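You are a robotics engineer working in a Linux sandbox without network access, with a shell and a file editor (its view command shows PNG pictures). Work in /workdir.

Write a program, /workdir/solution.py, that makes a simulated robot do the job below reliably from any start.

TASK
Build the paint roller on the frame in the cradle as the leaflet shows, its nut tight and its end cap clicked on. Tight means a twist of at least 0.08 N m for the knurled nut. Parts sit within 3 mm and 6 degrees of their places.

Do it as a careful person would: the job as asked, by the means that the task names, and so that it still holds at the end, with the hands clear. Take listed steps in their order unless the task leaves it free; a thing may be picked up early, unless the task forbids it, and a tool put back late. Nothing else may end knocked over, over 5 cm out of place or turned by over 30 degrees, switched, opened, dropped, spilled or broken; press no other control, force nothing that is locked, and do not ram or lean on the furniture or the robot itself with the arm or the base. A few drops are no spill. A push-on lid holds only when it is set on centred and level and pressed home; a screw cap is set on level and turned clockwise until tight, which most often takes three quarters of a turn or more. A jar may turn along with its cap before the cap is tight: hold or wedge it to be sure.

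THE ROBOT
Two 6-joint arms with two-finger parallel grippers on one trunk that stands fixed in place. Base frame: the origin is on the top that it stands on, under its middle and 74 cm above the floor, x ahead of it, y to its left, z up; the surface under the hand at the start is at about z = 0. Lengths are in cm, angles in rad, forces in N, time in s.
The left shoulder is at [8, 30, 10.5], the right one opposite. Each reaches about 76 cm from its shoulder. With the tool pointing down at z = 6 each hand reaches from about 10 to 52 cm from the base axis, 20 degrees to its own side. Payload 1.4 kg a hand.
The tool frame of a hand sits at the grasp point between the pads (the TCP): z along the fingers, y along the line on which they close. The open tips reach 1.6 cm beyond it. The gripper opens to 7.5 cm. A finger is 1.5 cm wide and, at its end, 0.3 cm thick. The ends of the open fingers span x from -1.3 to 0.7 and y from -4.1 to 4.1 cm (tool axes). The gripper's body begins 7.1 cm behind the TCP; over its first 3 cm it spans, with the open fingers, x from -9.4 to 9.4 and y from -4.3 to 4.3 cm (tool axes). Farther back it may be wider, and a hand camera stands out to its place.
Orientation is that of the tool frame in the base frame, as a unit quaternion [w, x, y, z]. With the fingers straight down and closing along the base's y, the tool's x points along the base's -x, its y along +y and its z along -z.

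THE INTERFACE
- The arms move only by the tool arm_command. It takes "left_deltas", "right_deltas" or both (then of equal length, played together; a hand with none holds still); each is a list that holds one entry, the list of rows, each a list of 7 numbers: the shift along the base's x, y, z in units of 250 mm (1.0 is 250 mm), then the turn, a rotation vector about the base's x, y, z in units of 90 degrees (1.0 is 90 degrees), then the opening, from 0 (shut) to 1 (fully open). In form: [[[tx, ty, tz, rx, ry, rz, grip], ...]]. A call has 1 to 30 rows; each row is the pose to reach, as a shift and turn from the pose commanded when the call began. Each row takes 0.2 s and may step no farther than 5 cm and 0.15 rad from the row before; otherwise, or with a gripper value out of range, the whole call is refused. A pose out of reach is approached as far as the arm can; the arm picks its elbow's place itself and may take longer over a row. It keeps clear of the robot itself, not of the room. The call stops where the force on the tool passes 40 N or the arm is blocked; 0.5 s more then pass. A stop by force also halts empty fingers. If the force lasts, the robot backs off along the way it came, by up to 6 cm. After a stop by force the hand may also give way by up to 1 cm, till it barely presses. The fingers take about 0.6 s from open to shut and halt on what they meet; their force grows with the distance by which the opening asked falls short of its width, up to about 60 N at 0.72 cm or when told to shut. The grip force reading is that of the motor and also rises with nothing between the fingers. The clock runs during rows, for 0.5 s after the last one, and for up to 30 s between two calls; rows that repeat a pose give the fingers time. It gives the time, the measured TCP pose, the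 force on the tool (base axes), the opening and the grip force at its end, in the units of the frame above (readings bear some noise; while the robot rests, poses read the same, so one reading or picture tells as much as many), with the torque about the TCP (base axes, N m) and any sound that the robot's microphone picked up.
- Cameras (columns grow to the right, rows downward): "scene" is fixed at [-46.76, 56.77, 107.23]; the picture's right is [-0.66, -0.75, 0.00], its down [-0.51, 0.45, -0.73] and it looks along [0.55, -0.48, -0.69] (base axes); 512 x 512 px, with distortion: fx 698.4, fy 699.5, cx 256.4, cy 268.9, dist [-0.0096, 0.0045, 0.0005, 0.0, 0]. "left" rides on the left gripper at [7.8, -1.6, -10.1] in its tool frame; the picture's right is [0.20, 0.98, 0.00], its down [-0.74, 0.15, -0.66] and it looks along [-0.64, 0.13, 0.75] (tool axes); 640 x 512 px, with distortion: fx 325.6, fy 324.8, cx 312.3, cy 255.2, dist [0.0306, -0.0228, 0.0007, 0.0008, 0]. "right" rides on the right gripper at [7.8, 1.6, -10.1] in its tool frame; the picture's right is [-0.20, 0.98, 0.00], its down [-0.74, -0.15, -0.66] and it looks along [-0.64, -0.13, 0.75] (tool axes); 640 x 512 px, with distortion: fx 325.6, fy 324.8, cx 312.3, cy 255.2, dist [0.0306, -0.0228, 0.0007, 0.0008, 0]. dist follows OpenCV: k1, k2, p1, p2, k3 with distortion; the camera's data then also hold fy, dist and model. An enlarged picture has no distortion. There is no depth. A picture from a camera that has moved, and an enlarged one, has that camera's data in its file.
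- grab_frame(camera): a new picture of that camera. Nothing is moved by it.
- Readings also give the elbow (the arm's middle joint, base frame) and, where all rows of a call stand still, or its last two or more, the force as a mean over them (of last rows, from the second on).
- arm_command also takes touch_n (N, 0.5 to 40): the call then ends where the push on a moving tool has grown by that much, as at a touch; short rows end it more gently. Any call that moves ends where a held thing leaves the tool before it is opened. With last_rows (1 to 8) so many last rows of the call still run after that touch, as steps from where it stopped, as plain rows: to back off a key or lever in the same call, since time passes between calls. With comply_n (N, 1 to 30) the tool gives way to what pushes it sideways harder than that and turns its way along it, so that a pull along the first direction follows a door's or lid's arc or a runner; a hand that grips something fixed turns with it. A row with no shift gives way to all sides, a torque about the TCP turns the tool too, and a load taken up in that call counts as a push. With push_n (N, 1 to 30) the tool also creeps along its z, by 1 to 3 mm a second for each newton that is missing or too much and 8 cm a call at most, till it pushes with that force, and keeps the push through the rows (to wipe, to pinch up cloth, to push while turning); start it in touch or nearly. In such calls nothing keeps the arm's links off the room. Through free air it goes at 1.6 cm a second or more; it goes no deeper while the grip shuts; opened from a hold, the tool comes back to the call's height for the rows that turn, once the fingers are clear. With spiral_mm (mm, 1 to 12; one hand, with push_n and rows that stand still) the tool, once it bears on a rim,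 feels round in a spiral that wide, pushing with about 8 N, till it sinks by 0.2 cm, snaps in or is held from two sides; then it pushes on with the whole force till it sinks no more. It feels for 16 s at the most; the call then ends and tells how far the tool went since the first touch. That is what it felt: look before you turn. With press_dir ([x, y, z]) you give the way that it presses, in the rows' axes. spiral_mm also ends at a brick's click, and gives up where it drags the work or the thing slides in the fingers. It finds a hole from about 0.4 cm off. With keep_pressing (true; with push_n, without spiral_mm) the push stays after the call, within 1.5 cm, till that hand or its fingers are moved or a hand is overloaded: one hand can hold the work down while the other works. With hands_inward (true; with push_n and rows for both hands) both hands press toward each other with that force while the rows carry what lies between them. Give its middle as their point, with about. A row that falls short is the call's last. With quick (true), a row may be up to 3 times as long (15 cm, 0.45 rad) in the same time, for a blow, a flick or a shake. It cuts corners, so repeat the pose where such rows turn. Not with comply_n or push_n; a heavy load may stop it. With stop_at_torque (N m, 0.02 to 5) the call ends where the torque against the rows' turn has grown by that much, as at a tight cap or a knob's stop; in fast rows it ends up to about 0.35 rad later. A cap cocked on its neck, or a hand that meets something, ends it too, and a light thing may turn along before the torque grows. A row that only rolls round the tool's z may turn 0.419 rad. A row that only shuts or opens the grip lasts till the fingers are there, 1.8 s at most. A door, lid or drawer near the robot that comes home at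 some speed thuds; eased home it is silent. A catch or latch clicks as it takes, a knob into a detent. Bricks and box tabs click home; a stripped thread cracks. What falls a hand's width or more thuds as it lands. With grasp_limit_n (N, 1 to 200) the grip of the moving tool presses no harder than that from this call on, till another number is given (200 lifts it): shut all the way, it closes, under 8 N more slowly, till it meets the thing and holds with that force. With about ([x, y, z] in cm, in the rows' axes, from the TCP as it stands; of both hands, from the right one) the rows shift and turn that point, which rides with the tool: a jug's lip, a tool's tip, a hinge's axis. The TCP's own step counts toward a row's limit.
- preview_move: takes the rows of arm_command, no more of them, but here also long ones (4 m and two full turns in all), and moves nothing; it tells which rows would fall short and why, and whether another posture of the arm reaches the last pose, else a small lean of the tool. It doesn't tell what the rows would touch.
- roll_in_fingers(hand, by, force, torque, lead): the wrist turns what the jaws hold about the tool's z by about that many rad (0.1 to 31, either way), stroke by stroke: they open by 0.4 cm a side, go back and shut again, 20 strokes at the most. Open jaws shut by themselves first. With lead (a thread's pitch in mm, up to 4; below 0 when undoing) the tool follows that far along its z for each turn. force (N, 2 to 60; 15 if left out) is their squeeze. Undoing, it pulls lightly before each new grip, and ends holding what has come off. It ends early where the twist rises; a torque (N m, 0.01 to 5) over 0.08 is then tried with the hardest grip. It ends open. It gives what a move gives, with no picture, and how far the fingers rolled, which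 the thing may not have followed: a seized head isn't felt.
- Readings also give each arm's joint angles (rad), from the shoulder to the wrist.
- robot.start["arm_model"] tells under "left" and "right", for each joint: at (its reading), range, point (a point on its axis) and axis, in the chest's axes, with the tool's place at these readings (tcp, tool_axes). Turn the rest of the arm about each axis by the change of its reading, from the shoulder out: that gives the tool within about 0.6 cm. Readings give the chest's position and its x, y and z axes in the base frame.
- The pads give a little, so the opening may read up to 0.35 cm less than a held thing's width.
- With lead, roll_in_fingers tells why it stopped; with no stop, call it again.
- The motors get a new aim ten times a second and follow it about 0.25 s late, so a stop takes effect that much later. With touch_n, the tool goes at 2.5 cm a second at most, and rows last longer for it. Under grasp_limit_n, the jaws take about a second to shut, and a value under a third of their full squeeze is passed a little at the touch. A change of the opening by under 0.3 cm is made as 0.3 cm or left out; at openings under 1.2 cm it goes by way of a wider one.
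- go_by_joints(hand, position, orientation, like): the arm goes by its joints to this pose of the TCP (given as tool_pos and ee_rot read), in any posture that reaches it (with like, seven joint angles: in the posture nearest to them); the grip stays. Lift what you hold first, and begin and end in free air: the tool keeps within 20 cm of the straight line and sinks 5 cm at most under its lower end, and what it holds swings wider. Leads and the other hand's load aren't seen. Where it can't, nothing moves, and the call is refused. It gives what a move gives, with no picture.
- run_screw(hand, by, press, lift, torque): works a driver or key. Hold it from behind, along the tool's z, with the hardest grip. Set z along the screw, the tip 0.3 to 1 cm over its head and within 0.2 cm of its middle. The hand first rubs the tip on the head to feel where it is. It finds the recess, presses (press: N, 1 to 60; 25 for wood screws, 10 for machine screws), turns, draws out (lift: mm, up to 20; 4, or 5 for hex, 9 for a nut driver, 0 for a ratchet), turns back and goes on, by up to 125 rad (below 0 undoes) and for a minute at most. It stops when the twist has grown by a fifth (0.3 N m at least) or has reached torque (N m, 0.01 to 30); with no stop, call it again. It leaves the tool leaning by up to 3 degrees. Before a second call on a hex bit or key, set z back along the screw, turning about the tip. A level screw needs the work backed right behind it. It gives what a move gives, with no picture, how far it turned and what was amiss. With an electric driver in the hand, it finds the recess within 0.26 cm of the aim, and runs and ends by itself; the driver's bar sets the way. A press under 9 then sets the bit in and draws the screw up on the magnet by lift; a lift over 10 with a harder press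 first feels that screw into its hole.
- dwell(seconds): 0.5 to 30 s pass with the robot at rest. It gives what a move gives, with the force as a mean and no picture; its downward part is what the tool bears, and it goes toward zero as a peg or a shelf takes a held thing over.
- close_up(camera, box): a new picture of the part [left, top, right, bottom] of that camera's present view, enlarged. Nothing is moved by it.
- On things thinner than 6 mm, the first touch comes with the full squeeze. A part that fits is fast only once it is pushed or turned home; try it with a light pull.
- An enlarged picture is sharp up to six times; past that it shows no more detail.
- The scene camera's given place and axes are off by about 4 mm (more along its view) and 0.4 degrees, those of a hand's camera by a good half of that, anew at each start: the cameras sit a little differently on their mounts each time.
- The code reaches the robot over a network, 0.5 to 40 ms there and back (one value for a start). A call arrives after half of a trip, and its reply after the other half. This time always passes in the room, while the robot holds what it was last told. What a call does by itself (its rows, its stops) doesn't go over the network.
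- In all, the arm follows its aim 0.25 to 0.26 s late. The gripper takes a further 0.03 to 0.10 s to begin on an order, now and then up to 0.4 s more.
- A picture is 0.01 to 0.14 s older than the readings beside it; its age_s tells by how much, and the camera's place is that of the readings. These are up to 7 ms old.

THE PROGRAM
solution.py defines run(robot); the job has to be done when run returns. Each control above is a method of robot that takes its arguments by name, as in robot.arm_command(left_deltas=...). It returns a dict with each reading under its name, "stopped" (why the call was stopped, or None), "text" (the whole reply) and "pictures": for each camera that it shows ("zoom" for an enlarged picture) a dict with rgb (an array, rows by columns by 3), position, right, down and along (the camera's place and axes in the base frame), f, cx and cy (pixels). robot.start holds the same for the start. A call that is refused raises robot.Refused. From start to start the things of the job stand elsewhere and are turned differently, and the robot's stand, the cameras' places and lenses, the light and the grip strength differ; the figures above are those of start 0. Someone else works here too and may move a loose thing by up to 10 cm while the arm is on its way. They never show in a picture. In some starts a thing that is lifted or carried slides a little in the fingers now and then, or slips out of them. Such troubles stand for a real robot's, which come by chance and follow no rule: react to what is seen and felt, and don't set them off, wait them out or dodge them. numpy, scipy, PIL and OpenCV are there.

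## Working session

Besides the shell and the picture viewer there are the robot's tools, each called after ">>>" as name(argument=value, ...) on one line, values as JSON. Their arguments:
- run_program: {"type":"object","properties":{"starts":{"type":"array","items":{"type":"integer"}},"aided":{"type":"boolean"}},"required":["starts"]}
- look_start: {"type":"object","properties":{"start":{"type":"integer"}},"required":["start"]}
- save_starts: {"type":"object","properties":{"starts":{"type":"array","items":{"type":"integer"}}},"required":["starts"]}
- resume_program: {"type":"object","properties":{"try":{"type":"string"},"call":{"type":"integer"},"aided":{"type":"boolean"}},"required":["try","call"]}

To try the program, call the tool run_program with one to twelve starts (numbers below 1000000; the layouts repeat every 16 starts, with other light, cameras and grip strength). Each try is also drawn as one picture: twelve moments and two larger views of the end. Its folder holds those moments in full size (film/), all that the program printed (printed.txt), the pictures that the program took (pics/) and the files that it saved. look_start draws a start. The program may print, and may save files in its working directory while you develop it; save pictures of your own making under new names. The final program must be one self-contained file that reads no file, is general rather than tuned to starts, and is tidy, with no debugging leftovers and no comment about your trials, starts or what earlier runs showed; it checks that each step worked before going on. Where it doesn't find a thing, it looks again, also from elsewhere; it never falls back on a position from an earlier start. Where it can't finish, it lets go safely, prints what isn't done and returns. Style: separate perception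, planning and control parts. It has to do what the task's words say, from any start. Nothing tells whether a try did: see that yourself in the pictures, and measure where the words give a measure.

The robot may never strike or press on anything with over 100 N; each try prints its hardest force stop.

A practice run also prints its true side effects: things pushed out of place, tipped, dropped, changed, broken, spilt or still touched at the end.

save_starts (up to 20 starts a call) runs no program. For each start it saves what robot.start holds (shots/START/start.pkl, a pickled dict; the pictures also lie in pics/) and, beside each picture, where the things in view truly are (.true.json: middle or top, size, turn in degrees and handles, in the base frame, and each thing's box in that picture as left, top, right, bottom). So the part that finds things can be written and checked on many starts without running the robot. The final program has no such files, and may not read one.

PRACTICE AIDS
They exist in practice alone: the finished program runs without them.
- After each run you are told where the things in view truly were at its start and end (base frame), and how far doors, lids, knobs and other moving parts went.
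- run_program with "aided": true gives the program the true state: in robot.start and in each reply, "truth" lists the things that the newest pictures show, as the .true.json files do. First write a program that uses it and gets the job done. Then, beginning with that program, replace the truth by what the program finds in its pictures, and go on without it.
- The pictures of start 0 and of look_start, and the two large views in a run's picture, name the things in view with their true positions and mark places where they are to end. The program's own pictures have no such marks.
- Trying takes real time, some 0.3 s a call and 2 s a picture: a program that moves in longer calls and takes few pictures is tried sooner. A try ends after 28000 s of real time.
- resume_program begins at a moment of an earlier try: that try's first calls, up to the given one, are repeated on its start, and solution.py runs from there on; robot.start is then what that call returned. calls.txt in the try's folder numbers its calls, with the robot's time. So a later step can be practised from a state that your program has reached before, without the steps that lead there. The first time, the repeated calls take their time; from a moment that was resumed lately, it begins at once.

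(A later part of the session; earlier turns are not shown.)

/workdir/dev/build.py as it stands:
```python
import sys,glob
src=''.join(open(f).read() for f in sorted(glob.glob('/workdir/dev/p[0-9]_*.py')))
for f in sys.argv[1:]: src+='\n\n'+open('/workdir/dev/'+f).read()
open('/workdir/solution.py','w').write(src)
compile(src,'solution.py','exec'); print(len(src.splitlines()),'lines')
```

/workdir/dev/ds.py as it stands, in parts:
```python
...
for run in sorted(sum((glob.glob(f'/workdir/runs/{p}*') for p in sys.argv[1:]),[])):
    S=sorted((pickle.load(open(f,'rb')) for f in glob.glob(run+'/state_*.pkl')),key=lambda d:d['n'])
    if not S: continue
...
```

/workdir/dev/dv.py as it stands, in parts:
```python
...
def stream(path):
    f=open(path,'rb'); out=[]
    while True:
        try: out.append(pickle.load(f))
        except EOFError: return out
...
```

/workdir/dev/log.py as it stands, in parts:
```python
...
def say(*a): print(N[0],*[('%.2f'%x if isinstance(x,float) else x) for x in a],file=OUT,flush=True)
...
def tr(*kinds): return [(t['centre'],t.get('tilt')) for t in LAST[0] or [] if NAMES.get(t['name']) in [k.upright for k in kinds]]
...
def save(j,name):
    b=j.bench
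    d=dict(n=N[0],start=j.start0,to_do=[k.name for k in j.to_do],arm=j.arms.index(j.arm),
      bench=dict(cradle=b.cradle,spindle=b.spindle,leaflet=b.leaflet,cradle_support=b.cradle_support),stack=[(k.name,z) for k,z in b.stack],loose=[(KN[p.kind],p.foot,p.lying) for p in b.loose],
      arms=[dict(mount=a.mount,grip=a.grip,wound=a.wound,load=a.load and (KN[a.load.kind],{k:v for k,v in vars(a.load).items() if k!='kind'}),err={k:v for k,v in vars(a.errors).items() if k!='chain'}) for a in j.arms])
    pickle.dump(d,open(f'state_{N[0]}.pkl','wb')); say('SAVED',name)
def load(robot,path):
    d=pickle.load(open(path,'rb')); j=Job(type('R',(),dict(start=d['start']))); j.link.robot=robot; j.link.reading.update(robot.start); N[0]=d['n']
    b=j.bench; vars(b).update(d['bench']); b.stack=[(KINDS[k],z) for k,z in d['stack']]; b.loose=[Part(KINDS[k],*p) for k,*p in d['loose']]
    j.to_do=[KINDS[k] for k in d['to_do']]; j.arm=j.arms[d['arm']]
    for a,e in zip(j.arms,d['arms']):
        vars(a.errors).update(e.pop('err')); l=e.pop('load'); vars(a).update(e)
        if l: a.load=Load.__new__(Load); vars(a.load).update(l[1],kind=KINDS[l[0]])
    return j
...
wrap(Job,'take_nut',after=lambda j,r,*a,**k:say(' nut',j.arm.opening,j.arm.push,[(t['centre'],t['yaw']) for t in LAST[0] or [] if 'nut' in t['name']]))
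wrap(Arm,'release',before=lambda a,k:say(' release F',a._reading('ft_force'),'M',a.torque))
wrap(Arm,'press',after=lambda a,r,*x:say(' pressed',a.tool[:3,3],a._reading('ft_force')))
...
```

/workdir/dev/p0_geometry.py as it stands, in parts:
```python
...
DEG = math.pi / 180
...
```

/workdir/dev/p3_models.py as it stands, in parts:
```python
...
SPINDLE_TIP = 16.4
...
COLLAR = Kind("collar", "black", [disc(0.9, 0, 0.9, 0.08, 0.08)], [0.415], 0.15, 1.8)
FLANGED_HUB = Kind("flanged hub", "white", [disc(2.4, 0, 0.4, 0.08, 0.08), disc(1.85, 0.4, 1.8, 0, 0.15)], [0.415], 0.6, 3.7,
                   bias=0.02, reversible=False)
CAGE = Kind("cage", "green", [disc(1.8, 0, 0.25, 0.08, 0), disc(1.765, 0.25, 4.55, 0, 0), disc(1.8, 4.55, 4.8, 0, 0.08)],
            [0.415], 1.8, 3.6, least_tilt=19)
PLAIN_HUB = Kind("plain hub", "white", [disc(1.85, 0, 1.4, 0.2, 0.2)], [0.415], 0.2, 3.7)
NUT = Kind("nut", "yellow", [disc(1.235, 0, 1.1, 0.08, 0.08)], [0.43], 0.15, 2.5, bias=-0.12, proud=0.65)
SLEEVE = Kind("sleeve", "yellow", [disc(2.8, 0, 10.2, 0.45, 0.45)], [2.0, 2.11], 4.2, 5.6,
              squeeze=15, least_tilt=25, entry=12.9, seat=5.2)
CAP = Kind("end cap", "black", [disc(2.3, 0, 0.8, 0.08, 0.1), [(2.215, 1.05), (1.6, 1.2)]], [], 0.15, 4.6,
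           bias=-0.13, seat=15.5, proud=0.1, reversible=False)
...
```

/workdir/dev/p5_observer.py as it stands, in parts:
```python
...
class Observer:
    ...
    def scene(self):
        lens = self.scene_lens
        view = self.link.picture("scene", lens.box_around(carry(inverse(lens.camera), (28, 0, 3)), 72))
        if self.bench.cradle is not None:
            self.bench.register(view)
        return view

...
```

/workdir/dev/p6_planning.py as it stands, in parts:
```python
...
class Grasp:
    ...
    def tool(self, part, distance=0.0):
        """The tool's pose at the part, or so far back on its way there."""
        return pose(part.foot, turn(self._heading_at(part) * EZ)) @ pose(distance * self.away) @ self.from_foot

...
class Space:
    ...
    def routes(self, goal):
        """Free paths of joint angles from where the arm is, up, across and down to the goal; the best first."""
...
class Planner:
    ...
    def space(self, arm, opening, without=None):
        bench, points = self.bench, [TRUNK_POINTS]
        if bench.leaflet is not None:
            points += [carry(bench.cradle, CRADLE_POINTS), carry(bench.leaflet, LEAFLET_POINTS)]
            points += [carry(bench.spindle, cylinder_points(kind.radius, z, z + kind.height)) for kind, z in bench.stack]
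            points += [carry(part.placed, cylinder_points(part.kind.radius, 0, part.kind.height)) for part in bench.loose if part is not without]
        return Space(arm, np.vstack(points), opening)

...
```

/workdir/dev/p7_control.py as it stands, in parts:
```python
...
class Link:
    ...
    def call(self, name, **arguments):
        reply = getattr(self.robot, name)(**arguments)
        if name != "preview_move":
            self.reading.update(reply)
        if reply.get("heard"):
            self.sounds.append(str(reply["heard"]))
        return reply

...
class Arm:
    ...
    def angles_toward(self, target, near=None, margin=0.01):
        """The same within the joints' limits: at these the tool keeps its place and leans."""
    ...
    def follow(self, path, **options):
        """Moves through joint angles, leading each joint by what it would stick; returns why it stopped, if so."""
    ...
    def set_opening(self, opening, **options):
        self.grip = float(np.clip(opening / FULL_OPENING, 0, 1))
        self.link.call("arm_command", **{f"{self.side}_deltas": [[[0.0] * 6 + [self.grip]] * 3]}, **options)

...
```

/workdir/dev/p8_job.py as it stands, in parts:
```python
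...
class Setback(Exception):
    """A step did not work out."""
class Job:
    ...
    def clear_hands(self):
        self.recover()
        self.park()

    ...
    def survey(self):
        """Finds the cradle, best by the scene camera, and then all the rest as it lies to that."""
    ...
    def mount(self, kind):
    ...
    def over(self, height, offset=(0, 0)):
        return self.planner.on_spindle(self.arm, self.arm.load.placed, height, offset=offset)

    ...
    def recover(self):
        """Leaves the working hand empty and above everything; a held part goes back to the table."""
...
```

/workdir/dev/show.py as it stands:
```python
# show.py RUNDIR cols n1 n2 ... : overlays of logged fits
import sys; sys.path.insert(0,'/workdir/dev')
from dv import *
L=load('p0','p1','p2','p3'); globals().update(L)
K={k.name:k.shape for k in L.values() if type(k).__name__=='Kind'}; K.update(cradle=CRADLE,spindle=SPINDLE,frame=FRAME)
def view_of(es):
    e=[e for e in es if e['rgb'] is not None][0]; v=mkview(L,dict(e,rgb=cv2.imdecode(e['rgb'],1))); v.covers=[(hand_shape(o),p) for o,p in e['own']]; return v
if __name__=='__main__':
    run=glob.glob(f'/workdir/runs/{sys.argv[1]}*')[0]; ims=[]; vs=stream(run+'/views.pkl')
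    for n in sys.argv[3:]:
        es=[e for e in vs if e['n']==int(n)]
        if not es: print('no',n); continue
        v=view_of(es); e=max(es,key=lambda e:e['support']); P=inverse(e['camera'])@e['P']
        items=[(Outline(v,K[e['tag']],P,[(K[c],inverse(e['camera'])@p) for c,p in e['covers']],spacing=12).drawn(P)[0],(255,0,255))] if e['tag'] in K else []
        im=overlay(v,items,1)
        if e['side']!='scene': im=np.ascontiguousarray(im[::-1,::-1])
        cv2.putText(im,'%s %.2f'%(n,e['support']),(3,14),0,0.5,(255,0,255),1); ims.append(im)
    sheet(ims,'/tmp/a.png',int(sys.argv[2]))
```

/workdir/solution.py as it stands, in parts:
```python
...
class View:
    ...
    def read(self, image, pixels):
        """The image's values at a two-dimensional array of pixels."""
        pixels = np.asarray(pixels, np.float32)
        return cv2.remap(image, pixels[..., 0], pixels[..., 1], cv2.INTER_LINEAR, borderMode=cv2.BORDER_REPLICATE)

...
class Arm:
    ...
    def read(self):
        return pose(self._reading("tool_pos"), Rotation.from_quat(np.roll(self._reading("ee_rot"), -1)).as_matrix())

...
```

```bash
cd /workdir && awk '$1>=294 && $1<=621' runs/031_start35/out.txt | grep "nut\|release\|STOP\|TIGHT" | cut -c1-100 | sed 's/release F//; s/stopped in row//; s/  */ /g' | paste -sd' ' | fold -w 200 | head -50
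```

```text
294 fit nut 0.75 [-0.07 -0.05 0.21] [0.51 0.01 0. ] 294 ON nut 0.20 [([24.8, 1.1, 15.1], 1)] 302 nut 2.39 0.00 [([24.8, 1.1, 15.1], -78.0)] 303 STOP 3 (right hand): the torque grew by the amount asked
; the commanded pose is 303 [-2. -2.2 -0.2] M -0.07 307 nut 2.39 1.20 [([24.8, 1.0, 15.1], -79.0)] 316 [0.6 1.2 8.2] M 0.04 319 nut 2.34 1.20 [([24.8, 1.0, 15.1], -79.0)] 321 [-1.9 -2.7 4.4] M 0.06 32
5 nut 2.39 0.20 [([24.8, 1.0, 15.1], -79.0)] 327 [ 0.4 0.2 11.6] M 0.01 332 nut 2.37 0.40 [([24.8, 1.1, 15.0], -45.0)] 334 [-0.7 -2. 5.5] M 0.02 338 nut 2.39 3.40 [([24.8, 1.1, 15.0], -45.0)] 340 [-1.
1 -2.4 8.9] M 0.05 344 nut 2.39 4.20 [([24.8, 1.1, 15.0], -45.0)] 345 STOP 13 (right hand): the torque grew by the amount asked; the commanded pose i 345 [ 0.3 -0.7 2.2] M -0.05 349 nut 2.39 0.20 [([2
4.8, 0.9, 14.9], -1.0)] 358 [1.2 2.4 3.7] M 0.08 363 nut 2.39 5.60 [([24.8, 0.9, 14.9], -56.0)] 365 [0.8 0. 3. ] M 0.02 369 nut 2.34 0.10 [([24.8, 0.9, 14.9], -56.0)] 370 STOP 8 (right hand): the torq
ue grew by the amount asked; the commanded pose is 370 [-1. -2.1 -0.2] M -0.06 374 nut 2.39 0.10 [([24.8, 0.9, 14.8], 153.0)] 383 [ 1.4 3.1 -0.4] M 0.07 386 nut 2.39 -0.10 [([24.8, 0.9, 14.8], 153.0)]
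 387 STOP 12 (right hand): the torque grew by the amount asked; the commanded pose i 387 [-1.6 -1.8 0.6] M -0.08 391 nut 2.39 1.90 [([24.8, 0.8, 14.8], 66.0)] 400 [2.7 3.5 0. ] M 0.07 403 nut 2.39 0.0
0 [([24.8, 0.8, 14.8], 66.0)] 404 STOP 9 (right hand): the torque grew by the amount asked; the commanded pose is 404 [-1.7 -2. 0. ] M -0.08 408 nut 2.34 1.70 [([24.8, 0.8, 14.8], -9.0)] 417 [0.1 1.7 
3.2] M 0.05 420 nut 2.37 2.70 [([24.8, 0.8, 14.8], -9.0)] 421 STOP 8 (right hand): the torque grew by the amount asked; the commanded pose is 421 [-0.4 -1.3 -0.5] M -0.06 425 nut 2.39 4.00 [([24.8, 0.
9, 14.8], -79.0)] 434 [ 1.2 1.6 10.1] M 0.03 437 nut 2.37 1.20 [([24.8, 0.9, 14.8], -79.0)] 438 STOP 11 (right hand): the torque grew by the amount asked; the commanded pose i 438 [ 1. -0.5 1.2] M -0.
03 442 nut 2.37 0.40 [([24.8, 0.8, 14.7], -164.0)] 451 [ 0.2 -1.1 7.4] M 0.07 454 nut 2.37 0.30 [([24.8, 0.8, 14.7], -164.0)] 456 [-0.9 -3.1 1.6] M 0.02 461 nut 2.39 5.60 [([24.8, 1.1, 14.7], 8.0)] 46
2 STOP 11 (right hand): the torque grew by the amount asked; the commanded pose i 462 [-1.1 -2. -0.1] M -0.03 466 nut 2.39 5.50 [([24.8, 0.9, 14.7], -27.0)] 475 [-1.2 -1.8 8.7] M 0.07 479 nut 2.39 1.5
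0 [([24.8, 0.9, 14.7], -27.0)] 480 STOP 11 (right hand): the torque grew by the amount asked; the commanded pose i 480 [-1.1 -0.6 -0.2] M -0.05 484 nut 2.39 2.40 [([24.8, 0.9, 14.6], -118.0)] 493 [2.2
 3.5 2.6] M 0.07 497 nut 2.39 0.30 [([24.8, 0.9, 14.6], -173.0)] 498 STOP 4 (right hand): the torque grew by the amount asked; the commanded pose is 498 [-1. -2.7 -0.2] M -0.05 502 nut 2.39 4.80 [([24
.8, 1.0, 14.6], -175.0)] 511 [ 0.5 -1. 3.8] M 0.06 514 nut 2.39 3.70 [([24.8, 1.0, 14.6], -175.0)] 515 STOP 6 (right hand): the torque grew by the amount asked; the commanded pose is 515 [-0.6 0.6 1.4
] M 0.00 519 nut 2.37 0.10 [([24.8, 0.9, 14.6], 120.0)] 528 [2.1 1.7 7.1] M 0.05 532 nut 2.39 0.10 [([24.8, 1.0, 14.6], 65.0)] 534 [-1.6 -3.2 0.5] M 0.05 538 nut 2.34 0.60 [([24.8, 1.0, 14.6], 65.0)] 
539 STOP 10 (right hand): the torque grew by the amount asked; the commanded pose i 539 [-2.5 -2.4 -0.6] M -0.06 543 nut 2.34 1.80 [([24.8, 0.8, 14.5], -97.0)] 552 [-1.1 -0.9 -1.1] M 0.04 555 nut 2.37
 -0.10 [([24.8, 0.8, 14.5], -97.0)] 556 STOP 6 (right hand): the torque grew by the amount asked; the commanded pose is 556 [-0.7 -0.4 2. ] M -0.02 560 nut 2.34 0.10 [([24.8, 0.9, 14.5], -162.0)] 569 
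[0.6 2.2 7.8] M 0.07 572 nut 2.34 0.50 [([24.8, 0.9, 14.5], -162.0)] 573 STOP 9 (right hand): the torque grew by the amount asked; the commanded pose is 573 [-1.1 -2.2 0.5] M -0.04 577 nut 2.39 3.90 [
([24.8, 0.7, 14.5], 125.0)] 586 [-0.6 -1.3 4.9] M 0.07 590 nut 2.39 0.00 [([24.8, 0.7, 14.5], 125.0)] 591 STOP 8 (right hand): the torque grew by the amount asked; the commanded pose is 591 [-2.4 -2.6
 0.5] M -0.08 595 nut 2.34 3.10 [([24.8, 0.8, 14.5], 50.0)] 604 [-0.9 -0.3 13.9] M 0.03 608 nut 2.37 0.00 [([24.8, 0.8, 14.5], 50.0)] 609 STOP 13 (right hand): the torque grew by the amount asked; the
 commanded pose i 609 [-0.6 -0.6 -0.7] M -0.09 613 nut 2.39 1.40 [([24.8, 0.8, 14.5], -53.0)] 620 [1.5 1. 2.7] M 0.34 621 TIGHT
```

```bash
cd /workdir && cat > dev/drop.py <<'E'
class Done(BaseException): pass
def _truth(j,kind):
    j.observer.scene(); return tr(kind)
def run(robot):
    j=Job(robot); j.survey(); rng=np.random.default_rng(int(abs(robot.start['truth'][0]['centre'][0])*1000)); res=[]
    kinds=[COLLAR,FLANGED_HUB,CAGE,PLAIN_HUB,NUT,SLEEVE,CAP]; rng.shuffle(kinds); state={}
    def thread():
        if state['drop']:
            state['drop']=False; arm=j.arm; kind=arm.load.kind
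            goal=arm.angles_toward(j.over(SPINDLE_TIP+min(kind.radius+.6,2.8)),margin=3*DEG)
            path=next(filter(arm.allowed,j.planner.space(arm,arm.opening).routes(goal)))
            n=int(len(path)*rng.uniform(.15,.75)); arm.follow(path[:n]); p=arm.tool[:3,3]
            arm.set_opening(kind.width+1); j.link.call('dwell',seconds=2); say('DROP',kind.name,p,_truth(j,kind)); save(j,'dropped')
            raise Setback('dropped')
        raise Done
    j.thread=thread
    for kind in kinds+kinds[:2]:
        if kind not in j.to_do: continue
        state['drop']=True; n=N[0]
        try: j.mount(kind)
        except Done: say('RECOVERED',kind.name,N[0]-n); res.append('+')
        except Exception as e:
            say('FAILED',kind.name,e,N[0]-n,tr(kind)); res.append(kind.name); j.to_do.remove(kind)
        try: j.recover()
        except Exception as e: say('FAILED recover',e)
        if N[0]>900: break
    j.clear_hands(); say('END',res)
def _quiet(*a,**k): pass
print=_quiet
E
python3 dev/build.py log.py drop.py
```

```text
1919 lines
```

>>> run_program(starts=[1,4,6,7,12,15], aided=true)

```text
start 1: the program ran to its end; ended at 1663 s after 733 calls; force stops 3, the hardest at 58 N; side effects: none; picture: runs/032_start1/film.png
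truly, at the start (base frame, cm): spindle collar middle [8.2, -4.4, 0.5], turned -146.0 degrees; spindle collar middle [39.2, 12.6, 0.5], turned -161.0 degrees; flanged roller hub middle [29.8, 25.8, 0.9], turned -176.0 degrees; roller cage middle [24.9, 9.2, 2.4], turned -161.0 degrees; plain roller hub middle [31.9, 10.6, 0.7], turned 46.0 degrees; roller sleeve middle [16.4, 23.2, 5.1], turned 66.0 degrees; knurled nut middle [35.9, -13.7, 0.6], turned -34.0 degrees; roller end cap middle [10.4, 5.0, 0.6], turned 34.0 degrees; folded teal t-shirt middle [33.7, 42.5, 3.1], turned -89.0 degrees; folded teal t-shirt middle [34.0, 42.9, 1.0], turned -91.0 degrees; roller frame middle [36.2, 1.0, 9.3], turned 0.0 degrees; leaflet middle [65.1, -1.1, 13.3], turned -92.0 degrees
truly, at the end (base frame, cm): spindle collar middle [36.6, 12.9, 0.5], turned -132.0 degrees; spindle collar middle [27.8, 3.1, 2.1], turned 0.0 degrees; flanged roller hub middle [28.7, 13.0, 0.9], turned 92.0 degrees; roller cage middle [29.7, 31.7, 1.8], turned 90.0 degrees; plain roller hub middle [22.3, 19.4, 0.7], turned -12.0 degrees; roller sleeve middle [40.4, 22.7, 5.1], turned 60.0 degrees; knurled nut middle [26.5, -25.1, 0.6], turned 153.0 degrees; roller end cap middle [40.6, -15.3, 0.6], turned -70.0 degrees; folded teal t-shirt middle [33.7, 42.5, 3.1], turned -89.0 degrees; folded teal t-shirt middle [34.0, 42.9, 1.0], turned -91.0 degrees; roller frame middle [36.2, 1.0, 9.3], turned 0.0 degrees

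start 4: the program crashed; ended at 411 s after 250 calls; force stops 8, the hardest at 49 N; side effects: roller cage is still touched; picture: runs/032_start4/film.png
truly, at the start (base frame, cm): spindle collar middle [23.9, 19.8, 0.5], turned -67.0 degrees; spindle collar middle [31.4, -29.5, 0.5], turned 174.0 degrees; flanged roller hub middle [21.5, 8.5, 0.9], turned -33.0 degrees; roller cage middle [44.7, 14.8, 2.4], turned 128.0 degrees; plain roller hub middle [14.6, 2.0, 0.7], turned 83.0 degrees; roller sleeve middle [30.3, 10.9, 5.1], turned 38.0 degrees; knurled nut middle [24.9, -15.8, 0.6], turned 168.0 degrees; roller end cap middle [19.5, -28.0, 0.6], turned -55.0 degrees; folded teal t-shirt middle [33.7, 42.5, 3.1], turned -89.0 degrees; folded teal t-shirt middle [34.0, 42.9, 1.0], turned -91.0 degrees; roller frame middle [36.2, 1.0, 9.3], turned 0.0 degrees; leaflet middle [63.6, -11.7, 13.3], turned -95.0 degrees
truly, at the end (base frame, cm): spindle collar middle [23.9, 19.8, 0.5], turned -67.0 degrees; spindle collar middle [31.4, -29.5, 0.5], turned 174.0 degrees; flanged roller hub middle [21.5, 8.5, 0.9], turned -33.0 degrees; roller cage middle [37.0, 22.3, 4.1], turned -43.0 degrees; plain roller hub middle [14.6, 2.0, 0.7], turned 83.0 degrees; roller sleeve middle [30.3, 11.0, 5.1], turned 39.0 degrees; knurled nut middle [24.9, -15.8, 0.6], turned 168.0 degrees; folded teal t-shirt middle [32.4, 42.9, 1.0], turned -93.0 degrees; folded teal t-shirt middle [30.9, 42.7, 3.1], turned -93.0 degrees; roller frame middle [36.2, 1.0, 9.3], turned 0.0 degrees; leaflet middle [63.6, -11.7, 13.3], turned -95.0 degrees
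Traceback (most recent call last):
  File "solution.py", line 1917, in run
    j.clear_hands(); say('END',res)
    ~~~~~~~~~~~~~^^
  File "solution.py", line 1822, in g
    try: r=f(self,*a,**k)
           ~^^^^^^^^^^^^^
  File "solution.py", line 1471, in clear_hands
    self.recover()
    ~~~~~~~~~~~~^^
  File "solution.py", line 1822, in g
    try: r=f(self,*a,**k)
           ~^^^^^^^^^^^^^
  File "solution.py", line 1727, in recover
    self.set_down()
    ~~~~~~~~~~~~~^^
  File "solution.py", line 1822, in g
    try: r=f(self,*a,**k)
           ~^^^^^^^^^^^^^
  File "solution.py", line 1748, in set_down
    raise Setback("there is no room to put it down")
<run_path>.Setback: there is no room to put it down

start 6: the program ran to its end; ended at 1092 s after 739 calls; force stops 0; side effects: none; picture: runs/032_start6/film.png
truly, at the start (base frame, cm): spindle collar middle [45.5, 18.4, 0.5], turned 112.0 degrees; spindle collar middle [35.2, -8.8, 0.5], turned -16.0 degrees; flanged roller hub middle [32.1, 15.5, 0.9], turned -28.0 degrees; roller cage middle [25.6, 26.0, 2.4], turned 91.0 degrees; plain roller hub middle [28.1, -20.6, 0.7], turned -114.0 degrees; roller sleeve middle [16.6, 23.8, 5.1], turned -37.0 degrees; knurled nut middle [41.8, -8.9, 0.6], turned -172.0 degrees; roller end cap middle [14.9, 5.2, 0.6], turned -66.0 degrees; folded teal t-shirt middle [33.7, 42.5, 3.1], turned -89.0 degrees; folded teal t-shirt middle [34.0, 42.9, 1.0], turned -91.0 degrees; roller frame middle [36.2, 1.0, 9.3], turned 0.0 degrees; leaflet middle [64.1, -4.1, 13.3], turned -85.0 degrees
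truly, at the end (base frame, cm):

start 7: the program ran to its end; ended at 1441 s after 800 calls; force stops 0; side effects: none; picture: runs/032_start7/film.png
truly, at the start (base frame, cm): spindle collar middle [38.5, -17.6, 0.5], turned -133.0 degrees; spindle collar middle [40.1, 10.5, 0.5], turned -13.0 degrees; flanged roller hub middle [13.8, 5.9, 0.9], turned -9.0 degrees; roller cage middle [19.9, -11.2, 2.4], turned -117.0 degrees; plain roller hub middle [39.6, -10.9, 0.7], turned -58.0 degrees; roller sleeve middle [17.9, 15.9, 5.1], turned 11.0 degrees; knurled nut middle [28.2, -11.7, 0.6], turned -8.0 degrees; roller end cap middle [29.1, -22.4, 0.6], turned 113.0 degrees; folded teal t-shirt middle [33.7, 42.5, 3.1], turned -89.0 degrees; folded teal t-shirt middle [34.0, 42.9, 1.0], turned -91.0 degrees; roller frame middle [36.2, 1.0, 9.3], turned 0.0 degrees; leaflet middle [63.4, 2.4, 13.3], turned -96.0 degrees
truly, at the end (base frame, cm): spindle collar middle [33.8, -5.1, 0.5], turned -95.0 degrees; spindle collar middle [34.5, 11.6, 0.5], turned -91.0 degrees; flanged roller hub middle [26.7, 13.5, 0.9], turned 65.0 degrees; roller cage middle [26.7, -24.4, 2.4], turned -170.0 degrees; plain roller hub middle [30.3, -24.8, 0.7], turned -7.0 degrees; roller sleeve middle [30.6, 23.6, 5.1], turned 77.0 degrees; knurled nut middle [38.6, -18.5, 0.6], turned 47.0 degrees; roller end cap middle [40.9, 17.6, 0.6], turned -90.0 degrees; folded teal t-shirt middle [33.7, 42.5, 3.1], turned -89.0 degrees; folded teal t-shirt middle [34.0, 42.9, 1.0], turned -91.0 degrees; roller frame middle [36.2, 1.0, 9.3], turned 0.0 degrees

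start 12: the program ran to its end; ended at 1073 s after 618 calls; force stops 0; side effects: none; picture: runs/032_start12/film.png
truly, at the start (base frame, cm): spindle collar middle [30.7, 27.3, 0.5], turned 105.0 degrees; spindle collar middle [34.4, -6.0, 0.5], turned 151.0 degrees; flanged roller hub middle [13.5, -10.2, 0.9], turned -135.0 degrees; roller cage middle [22.3, 15.8, 2.4], turned -179.0 degrees; plain roller hub middle [43.8, 13.3, 0.7], turned 18.0 degrees; roller sleeve middle [13.5, 8.5, 5.1], turned -32.0 degrees; knurled nut middle [40.2, -8.3, 0.6], turned 23.0 degrees; roller end cap middle [32.8, -28.8, 0.6], turned 156.0 degrees; folded teal t-shirt middle [33.7, 42.5, 3.1], turned -89.0 degrees; folded teal t-shirt middle [34.0, 42.9, 1.0], turned -91.0 degrees; roller frame middle [36.2, 1.0, 9.3], turned 0.0 degrees; leaflet middle [60.6, -3.4, 13.3], turned -93.0 degrees
truly, at the end (base frame, cm):

start 15: the program ran to its end; ended at 3061 s after 1128 calls; force stops 0; side effects: roller cage on the floor; picture: runs/032_start15/film.png
truly, at the start (base frame, cm): spindle collar middle [33.1, -17.0, 0.5], turned 61.0 degrees; spindle collar middle [20.3, 14.0, 0.5], turned -95.0 degrees; flanged roller hub middle [38.3, 22.5, 0.9], turned 51.0 degrees; roller cage middle [32.7, -8.0, 2.4], turned 141.0 degrees; plain roller hub middle [39.4, -6.8, 0.7], turned 130.0 degrees; roller sleeve middle [40.8, 11.6, 5.1], turned 38.0 degrees; knurled nut middle [26.8, -15.6, 0.6], turned -161.0 degrees; roller end cap middle [8.4, -12.5, 0.6], turned 110.0 degrees; folded teal t-shirt middle [33.7, 42.5, 3.1], turned -89.0 degrees; folded teal t-shirt middle [34.0, 42.9, 1.0], turned -91.0 degrees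; roller frame middle [36.2, 1.0, 9.3], turned 0.0 degrees; leaflet middle [65.8, -0.9, 13.3], turned -90.0 degrees
truly, at the end (base frame, cm): spindle collar middle [40.6, -12.4, 0.5], turned 62.0 degrees; spindle collar middle [18.8, 14.6, 0.9], turned -114.0 degrees; flanged roller hub middle [41.5, 24.2, 0.9], turned -50.0 degrees; plain roller hub middle [38.3, -5.4, 1.9], turned 82.0 degrees; roller sleeve middle [31.0, 13.7, 5.1], turned 85.0 degrees; knurled nut middle [26.9, -24.3, 0.6], turned 175.0 degrees; roller end cap middle [26.9, -10.6, 0.6], turned 110.0 degrees; folded teal t-shirt middle [33.7, 42.5, 3.1], turned -89.0 degrees; folded teal t-shirt middle [34.0, 42.9, 1.0], turned -91.0 degrees; roller frame middle [36.2, 1.0, 9.3], turned 0.0 degrees
```

```bash
cd /workdir && for d in runs/032_*; do echo "== $d"; grep -E "DROP|RECOVERED|FAILED|END" $d/out.txt | cut -c1-150 | sed 's/RECOVERED [a-z ]*/ok /' | awk '/DROP/{printf "\n%s",$0;next}{printf "  -> %s",$0}'; echo; done
```

```text
== runs/032_start1

== runs/032_start12

== runs/032_start15

== runs/032_start4

== runs/032_start6

== runs/032_start7
```

```bash
cd /workdir; sed -i '/^def _quiet/d; /^print=_quiet/d' dev/drop.py; ls runs/032_start4/pics | head -6; ls runs/032_start4/pics | wc -l; du -sh runs; df -h /workdir | tail -1; cat > dev/m19.py <<'E'
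import sys; sys.path.insert(0,'/workdir/dev')
from dv import *
for run in sorted(glob.glob('/workdir/runs/'+sys.argv[1])):
    c=stream(run+'/calls.pkl'); print('==',run[-8:],len(c)); last={}
    for i,(n,k,r) in enumerate(c,1):
        if r.get('stopped'): print('    ',i,'STOP',r['stopped'][:75])
        if n=='dwell':
            side='left' if 'left_deltas' in c[i-2][1] else 'right'; w=c[i-3][2][side+'_width']
            name=min({'collar':1.7,'flanged':3.58,'cage':3.47,'plain':3.58,'nut':2.38,'sleeve':5.5,'cap':4.45}.items(),key=lambda e:abs(e[1]-w))[0]
            T=c[i][2].get('truth',[]); 
            ch=[(t['name'].split()[-2:],t['centre'],t.get('tilt')) for t in T if ('hub' in t['name'] if 3.3<w<3.7 else False) or name in t['name'] or (3.3<w<3.7 and 'cage' in t['name'])]
            ch=[x for x in ch if all(np.abs(np.array(x[1])-p).max()>.3 for p in last.get(str(x[0]),[]))]
            print(i,'DROP',name,np.round(r[side+'_tool_pos']),ch)
        elif r.get('truth') and not (c[i-2][0]=='dwell'):
            for t in r['truth']:
                if t['centre'][2]<t['size'][2]/2+.3 or t['centre'][2]<3: last.setdefault(str(t['name'].split()[-2:]),[]).append(np.array(t['centre']))
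E
python3 dev/m19.py '032_*'
```

```text
000_left.json
000_left.png
000_right.json
000_right.png
000_scene.json
000_scene.png
154
5.3G	runs
/dev/vda        252G  6.9G   75G   9% /
== 2_start1 733
62 DROP nut [ 35. -13.  10.] []
119 DROP cage [25.  8. 22.] []
     155 STOP stopped in row 7 (left hand): the force on the tool passed its limit at 58 
     157 STOP stopped in row 8 (left hand): the force on the tool passed its limit at 48 
     159 STOP stopped in row 8 (left hand): the force on the tool passed its limit at 52 
208 DROP flanged [28.  5. 22.] []
266 DROP sleeve [19. 18. 19.] []
319 DROP collar [30.  5. 22.] []
560 DROP cap [11.  5. 10.] []
647 DROP flanged [29. 12. 20.] []
705 DROP nut [ 31. -19.  23.] []
== _start12 618
62 DROP collar [34. -6. 18.] []
109 DROP cage [23. 13. 19.] []
218 DROP flanged [ 14. -10.  10.] []
274 DROP cap [ 34. -23.  16.] []
     324 STOP stopped in row 3 (right hand): the held thing left the tool; the commanded 
348 DROP nut [36. -6. 22.] []
     422 STOP stopped in row 10 (left hand): the held thing left the tool; the commanded 
424 DROP collar [44. 12. 22.] []
472 DROP sleeve [17.  4. 24.] []
519 DROP collar [35. 26. 15.] []
564 DROP cage [27. 15. 22.] []
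== _start15 1128
62 DROP cage [32. -7. 22.] [(['roller', 'cage'], [36.4, -11.1, 1.8], 90)]
149 DROP nut [ 29. -20.  22.] []
197 DROP sleeve [36.  8. 22.] []
247 DROP cap [ 10. -10.  16.] []
332 DROP flanged [37. 17. 18.] []
424 DROP flanged [39. -7. 21.] []
467 DROP collar [21. 15.  9.] []
516 DROP flanged [ 41. -25.  17.] []
== 2_start4 250
68 DROP cap [ 22. -25.  10.] []
118 DROP cage [37.  6. 23.] [(['roller', 'cage'], [41.4, 19.5, 1.8], 90)]
     145 STOP stopped in row 10 (left hand): the force on the tool passed its limit at 43
     171 STOP stopped in row 7 (left hand): the force on the tool passed its limit at 49 
     198 STOP stopped in row 7 (left hand): the force on the tool passed its limit at 46 
     200 STOP stopped in row 8 (left hand): the force on the tool passed its limit at 45 
     202 STOP stopped in row 8 (left hand): the force on the tool passed its limit at 46 
     220 STOP stopped in row 9 (left hand): the force on the tool passed its limit at 45 
     222 STOP stopped in row 9 (left hand): the force on the tool passed its limit at 41 
     224 STOP stopped in row 10 (left hand): the force on the tool passed its limit at 42
== 2_start6 739
62 DROP flanged [32. 16. 10.] []
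109 DROP flanged [28. 13. 23.] [(['roller', 'cage'], [22.0, 8.0, 1.8], 90)]
215 DROP cap [15.  6. 17.] []
262 DROP flanged [ 28. -20.  10.] []
443 DROP sleeve [27. 21. 20.] []
491 DROP collar [29. -2. 22.] []
539 DROP nut [41. -9. 20.] []
664 DROP flanged [34. 17. 15.] []
711 DROP flanged [ 40. -24.  11.] []
== 2_start7 800
61 DROP collar [40. 11. 20.] []
110 DROP nut [ 28. -12.  21.] []
179 DROP sleeve [18. 16. 15.] []
230 DROP cap [28. -6. 19.] []
281 DROP cage [ 20. -11.  22.] []
329 DROP flanged [30. -1. 22.] []
638 DROP flanged [14.  6. 12.] []
690 DROP collar [33. -6. 22.] []
771 DROP nut [ 31. -12.  10.] []
```

```bash
cd /workdir && ls runs/032_start4/pics | sed -n 7,14p; cat runs/032_start4/pics/$(ls runs/032_start4/pics | sed -n 7p) | head -c 600; echo; head -5 runs/032_start4/calls.txt; ls runs/032_start4 | head -20
```

```text
001_zoom.json
001_zoom.png
002_left.json
002_left.png
003_right.json
003_right.png
011_right.json
011_right.png
{"position": [-37.7, -58.73, 112.28], "right": [0.6926, -0.7213, 0.0], "down": [-0.5339, -0.5127, -0.6724], "along": [0.485, 0.4657, -0.7402], "f": 994.8, "cx": 232.9, "cy": 196.8, "age_s": 0.116}
1 0.1 s close_up
2 2.4 s grab_frame
3 2.8 s grab_frame
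4 3.4 s preview_move
5 6.1 s arm_command
calls.pkl
calls.txt
film
film.png
out.txt
pics
printed.txt
solution.py
state_119.pkl
state_250.pkl
state_40.pkl
state_69.pkl
state_98.pkl
views.pkl
```

```bash
cd /workdir && cat > dev/replay.py <<'E'
# replay.py RUNDIR : runs that try's solution.py against its recorded replies; log goes to RUNDIR/out.txt
import sys; sys.path.insert(0,'/workdir/dev')
from dv import *
import shutil
run=os.path.abspath(sys.argv[1]); c=stream(run+'/calls.pkl'); st=pickle.load(open(sorted(glob.glob(run+'/state_*.pkl'))[0],'rb'))['start']
tmp='/tmp/rp_'+os.path.basename(run); os.makedirs(tmp,exist_ok=True); os.chdir(tmp)
class End(BaseException): pass
class R:
    i=0; start=dict(st)
    def __getattr__(s,name):
        def f(**k):
            if s.i>=len(c) or c[s.i][0]!=name: raise End
            r=dict(c[s.i][2]); s.i+=1; r['pictures']={}
            for p in glob.glob(run+'/pics/%03d_*.png'%s.i): r['pictures'][p.split('_')[-1][:-4]]=dict(json.load(open(p[:-3]+'json')),rgb=np.array(Image.open(p).convert('RGB')))
            return r
        return f
R.start['truth']=json.loads(sys.argv[2]) if len(sys.argv)>2 else None
g={}; exec(compile(open(run+'/solution.py').read().replace('\nprint=_quiet',''),'s','exec'),g); r=R()
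try: g['run'](r)
except BaseException as e: print('ended',repr(e))
print(run,r.i,'of',len(c)); shutil.copy(tmp+'/out.txt',run+'/out.txt'); shutil.rmtree(tmp)
E
t(){ echo "[{\"name\":\"spindle collar\",\"centre\":[$1,0,0]}]"; }
(python3 dev/replay.py runs/032_start4 "$(t 23.9)"; python3 dev/replay.py runs/032_start1 "$(t 8.2)"; python3 dev/replay.py runs/032_start6 "$(t 45.5)") > /tmp/r1.txt 2>&1 &
(python3 dev/replay.py runs/032_start15 "$(t 33.1)";  python3 dev/replay.py runs/032_start7 "$(t 38.5)"; python3 dev/replay.py runs/032_start12 "$(t 30.7)") > /tmp/r2.txt 2>&1 &
sleep 100; grep -h "ended\| of " /tmp/r1.txt /tmp/r2.txt; tail -n2 /tmp/rp_*/out.txt | cut -c1-150
```

```text
ended KeyError('right')
/workdir/runs/032_start4 9 of 250
ended KeyError('right')
/workdir/runs/032_start1 9 of 733
ended KeyError('right')
/workdir/runs/032_start6 9 of 739
ended KeyError('right')
/workdir/runs/032_start15 9 of 1128
ended KeyError('right')
/workdir/runs/032_start7 9 of 800
ended KeyError('right')
/workdir/runs/032_start12 9 of 618tail: cannot open '/tmp/rp_*/out.txt' for reading: No such file or directory
```

```bash
cd /workdir && python3 - <<'E'
p='dev/replay.py'; s=open(p).read()
s=s.replace("for p in glob.glob(run+'/pics/%03d_*.png'%s.i):","for p in [PICS.pop(0)] if name in ('grab_frame','close_up') else []:")
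s=s.replace("class End(","PICS=sorted(glob.glob(run+'/pics/*.png'),key=lambda p:int(os.path.basename(p).split('_')[0]))[3:]; print(len(PICS),sum(x[0] in ('grab_frame','close_up') for x in c))\nclass End(")
open(p,'w').write(s)
E
t(){ echo "[{\"name\":\"spindle collar\",\"centre\":[$1,0,0]}]"; }
(python3 dev/replay.py runs/032_start4 "$(t 23.9)"; python3 dev/replay.py runs/032_start1 "$(t 8.2)"; python3 dev/replay.py runs/032_start6 "$(t 45.5)") > /tmp/r1.txt 2>&1 &
(python3 dev/replay.py runs/032_start15 "$(t 33.1)";  python3 dev/replay.py runs/032_start7 "$(t 38.5)"; python3 dev/replay.py runs/032_start12 "$(t 30.7)") > /tmp/r2.txt 2>&1 &
sleep 150; grep -hv "^Trying" /tmp/r1.txt /tmp/r2.txt; tail -n1 /tmp/rp_*/out.txt | cut -c1-150
```

```text
==> /tmp/rp_032_start15/out.txt <==
277    fit cradle 0.91 [-0.15 -0.08  0.02] [ 0.02 -0.01  0.24]

==> /tmp/rp_032_start4/out.txt <==
250 SETDOWN
```

```bash
cd /workdir && sleep 45; awk '$1>=118' runs/032_start4/out.txt | grep -v "  fit\|PREVIEW" | cut -c1-170 | head -60; python3 dev/show.py 032_start4 4 $(awk '$1>=118 && /fit cage/{print $1}' runs/032_start4/out.txt | uniq | head -4)
```

```text
119 DROP cage [37.27  6.58 22.31] [([41.4, 19.5, 1.8], 90)]
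119 SAVED dropped
119  release F [ 3.3 -2.2  2.5] M -0.03
122  go left [22.62 38.98 20.94] miss 0.39 margin 14.19
124 fetch cage [41.64 19.07] 2.97 [([41.4, 19.5, 1.8], 90)] left aside 7 tilt 46
127  go left [35.44 20.31  6.45] miss 0.28 margin 29.98
129   foot cage [41.28 19.15  0.02] 2.79 F 1.60
132   foot cage [41.49 19.07  0.06] 2.80 F 1.40
134   foot cage [41.46 19.12  0.06] 2.80 F 1.50
137 fetched left 3.44 [ 0.7   0.   -0.12] [-0.68  0.    0.74]
137 SETDOWN
143  go left [39.7  24.13  6.67] miss 0.65 margin 17.41
145   STOP stopped in row 10 (left hand): the force on the tool passed its limit at 43 N (the reading
145  release F [ 2.8  2.5 17.7] M -0.46
149  go left [22.8  39.   20.94] miss 0.21 margin 14.86
151 fetch cage [36.5  23.81] 2.97 [([36.3, 24.2, 1.8], 90)] left aside 1 tilt 46
154  go left [30.16 24.98  6.53] miss 0.28 margin 21.49
156   foot cage [36.21 23.83  0.11] 2.98 F 1.30
158   foot cage [36.3  23.81  0.11] 2.99 F 1.00
160   foot cage [36.31 23.77  0.13] 2.99 F 1.80
163 fetched left 3.48 [ 0.79  0.01 -0.25] [-0.69 -0.    0.72]
163 SETDOWN
169  go left [39.63 24.11  6.77] miss 0.88 margin 16.34
171   STOP stopped in row 7 (left hand): the force on the tool passed its limit at 49 N (the readings
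171  release F [ 4.   3.3 16.1] M -0.56
175  go left [22.67 38.96 20.98] miss 0.33 margin 14.77
177 fetch cage [36.41 21.41] None [([36.7, 22.2, 1.8], 90)] left aside -22 tilt 19
181  go left [36.71 21.37  8.6 ] miss 0.38 margin 42.65
183   foot cage [36.52 21.84  0.14] 0.83 F -1.30
183 !! fetch it is not as it seemed to be
186  go left [23.07 39.27 20.88] miss 0.30 margin 14.89
188 fetch cage [36.68 21.88] 0.87 [([36.7, 22.2, 1.8], 90)] left aside 65 tilt -35
191  go left [39.78 25.48  7.36] miss 0.60 margin 3.60
193   foot cage [36.33 21.71  0.26] 0.82 F 0.50
195   SHORT ['left hand out of reach, approached as far as the arm can: row 1 (row 1: joint 4 at its end (1 is at the shoulder); short by 0.4 cm and 0.052 rad)']
197   foot cage [36.12 21.75 -0.1 ] 0.82 F 28.60
198   STOP stopped in row 7 (left hand): the force on the tool passed its limit at 46 N (the readings
199   foot cage [36.28 21.82 -0.08] 0.83 F 15.70
200   STOP stopped in row 8 (left hand): the force on the tool passed its limit at 45 N (the readings
201   foot cage [36.32 21.87  0.1 ] 0.83 F 16.20
202   STOP stopped in row 8 (left hand): the force on the tool passed its limit at 46 N (the readings
203   foot cage [36.33 21.85  0.11] 0.83 F 16.20
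203  release F [ 5.1 -0.6 16.2] M -0.71
204 !! fetch the fingers missed it
208  go left [22.92 38.98 20.95] miss 0.10 margin 14.59
210 fetch cage [36.57 21.8 ] 0.87 [([36.7, 22.2, 1.8], 90)] left aside 65 tilt -35
213  go left [39.94 25.78  7.52] miss 0.63 margin 2.97
215   foot cage [36.28 21.69  0.35] 0.82 F 0.30
217   SHORT ['left hand out of reach, approached as far as the arm can: row 1 (row 1: joint 4 at its end (1 is at the shoulder); short by 0.4 cm and 0.035 rad)']
219   foot cage [36.16 21.8  -0.03] 0.83 F 23.50
220   STOP stopped in row 9 (left hand): the force on the tool passed its limit at 45 N (the readings
221   foot cage [36.29 21.85 -0.09] 0.83 F 16.00
222   STOP stopped in row 9 (left hand): the force on the tool passed its limit at 41 N (the readings
223   foot cage [36.31 21.84 -0.09] 0.83 F 15.60
224   STOP stopped in row 10 (left hand): the force on the tool passed its limit at 42 N (the reading
225   foot cage [36.29 21.83 -0.08] 0.83 F 15.90
225  release F [ 6.2 -1.7 15.9] M -0.71
226 !! fetch the fingers missed it
230  go left [22.81 38.89 21.03] miss 0.22 margin 14.55
232 fetch cage [36.55 21.79] 0.87 [([36.7, 22.2, 1.8], 90)] left aside 65 tilt -35
```

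View /tmp/a.png

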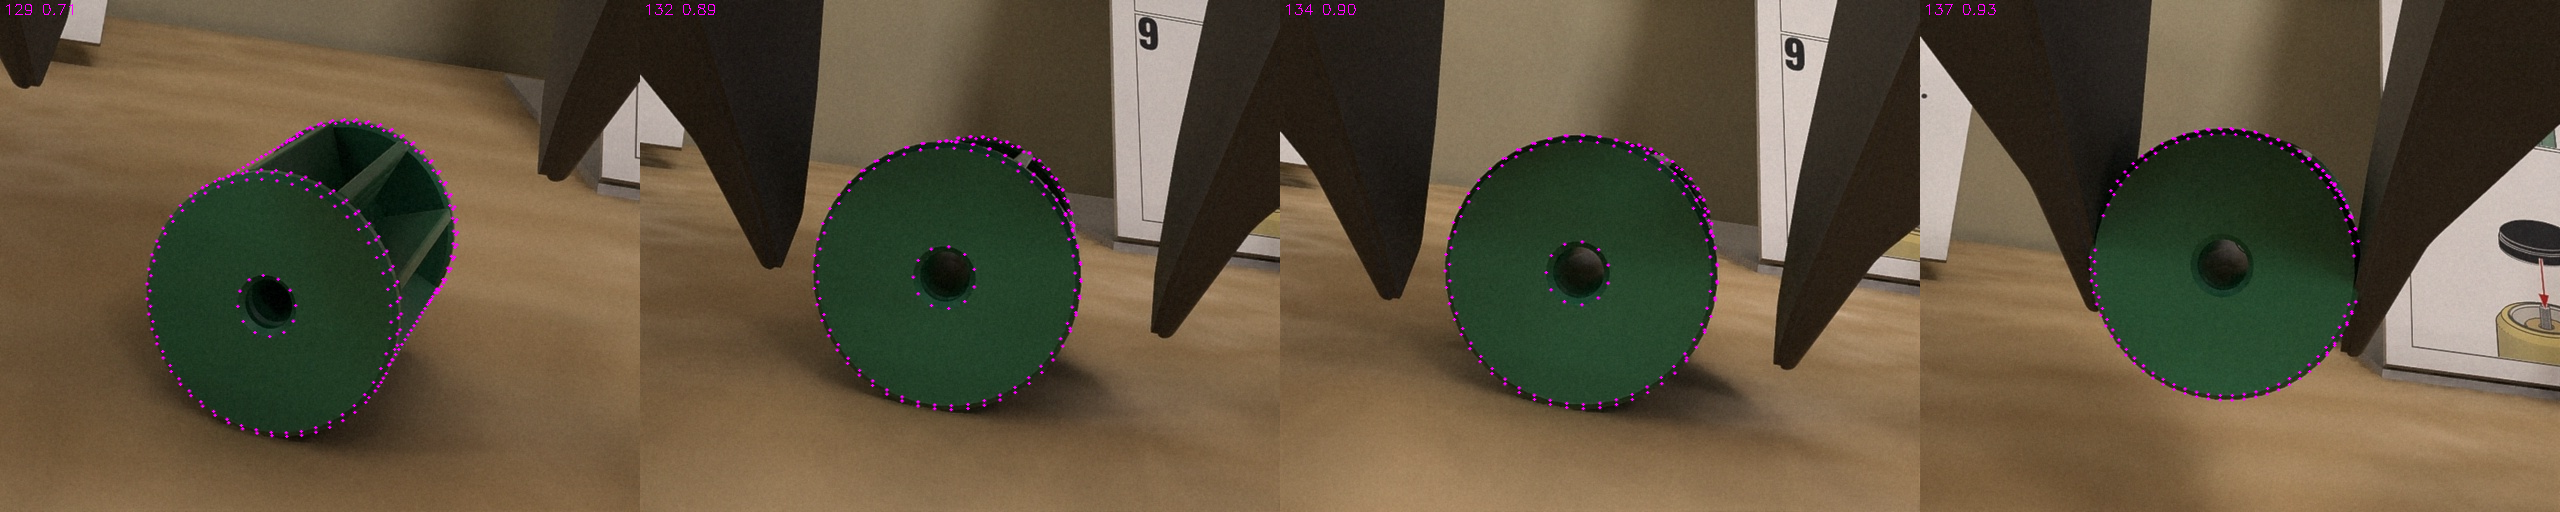

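```bash
sleep 570; grep -hv "^Trying" /tmp/r1.txt /tmp/r2.txt
```

```text
74 74
ended Setback('there is no room to put it down')
/workdir/runs/032_start4 250 of 250
```

```bash
sleep 570; grep -hv "^Trying" /tmp/r1.txt /tmp/r2.txt | tail -8; ls /tmp | grep rp_
```

```text
74 74
ended Setback('there is no room to put it down')
/workdir/runs/032_start4 250 of 250
217 217
/workdir/runs/032_start1 733 of 733
186 186
/workdir/runs/032_start6 739 of 739
rp_032_start15
```

```bash
cd /workdir; tail -n1 /tmp/rp_*/out.txt | cut -c1-100; cat > dev/drops.sh <<'E'
#!/bin/bash
for d in "$@"; do echo "== $d"; grep -E "DROP|RECOVERED|FAILED|END" $d | cut -c1-150 | sed 's/RECOVERED [a-z ]*/ok /; s/  */ /g' | awk '/DROP/{printf "\n%s",$0;next}{printf " -> %s",$0}'; echo; done
E
chmod +x dev/drops.sh; dev/drops.sh runs/032_start{1,6}/out.txt /tmp/rp_032_start15/out.txt; cat /tmp/r2.txt | grep -v "^Trying"
```

```text
266  go right [ 19.34 -10.58   8.42] miss 0.22 margin 40.08
== runs/032_start1/out.txt

63 DROP nut [ 35.49 -12.61 9.44] [([35.4, -15.0, 0.6], 0)] -> 89 ok 49
120 DROP cage [24.71 9.07 22.11] [([30.9, 6.9, 1.8], 90)] -> 143 FAILED cage could not mount the cage 46 [([30.9, 6.9, 1.8], 90)]
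209 DROP plain hub [27.66 5.29 22.07] [([27.3, 17.2, 0.7], 0)] -> 228 ok 85
267 DROP sleeve [18.4 19.24 19.17] [([18.8, 18.1, 5.1], 0)] -> 292 ok 56
320 DROP collar [29.89 5.43 22.13] [([8.2, -4.4, 0.5], 0), ([28.2, 3.7, 2.1], 87)] -> 475 ok 176
561 DROP end cap [ 9.86 5.72 10.14] [([10.3, 4.9, 0.6], 0)] -> 617 ok 135
648 DROP flanged hub [28.51 12.76 20.68] [([30.5, 10.1, 0.9], 0)] -> 675 ok 49
706 DROP nut [ 30.69 -18.66 22.44] [([27.5, -18.5, 0.6], 180)] -> 724 ok 41 -> 733 END ['+', 'cage', '+', '+', '+', '+', '+', '+']
== runs/032_start6/out.txt

63 DROP flanged hub [32.76 14.39 10.2 ] [([32.2, 15.3, 0.9], 0)] -> 81 ok 41
110 DROP cage [28.05 12.32 23.21] [([22.0, 8.0, 1.8], 90)] -> 184 ok 95
216 DROP end cap [15.6 4.22 17.19] [([14.5, 5.0, 0.6], 0)] -> 234 ok 42
263 DROP plain hub [ 28.79 -21.21 10.18] [([29.9, -19.7, 0.7], 0)] -> 282 ok 41
444 DROP sleeve [27.4 19.95 19.98] [([27.4, 20.9, 5.1], 0)] -> 461 ok 172
492 DROP collar [29.5 -2.68 22.1 ] [([45.5, 18.4, 0.5], 0), ([35.3, -8.8, 3.4], 0)] -> 511 ok 41
540 DROP nut [42.26 -9.3 20.07] [([41.8, -8.9, 0.6], 0)] -> 646 FAILED nut could not mount the nut 127 [([41.8, -8.9, 0.6], 0)]
665 DROP flanged hub [34.45 16.37 15.42] [([33.7, 17.2, 0.9], 0)] -> 682 ok 36
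712 DROP cage [ 40.36 -24.43 11.33] [([39.4, -23.9, 2.4], 0)] -> 730 ok 39 -> 739 END ['+', '+', '+', '+', '+', '+', 'nut', '+', '+']
== /tmp/rp_032_start15/out.txt

344 344
/workdir/runs/032_start15 1128 of 1128grep: /tmp/rp_032_start15/out.txt: No such file or directory
```

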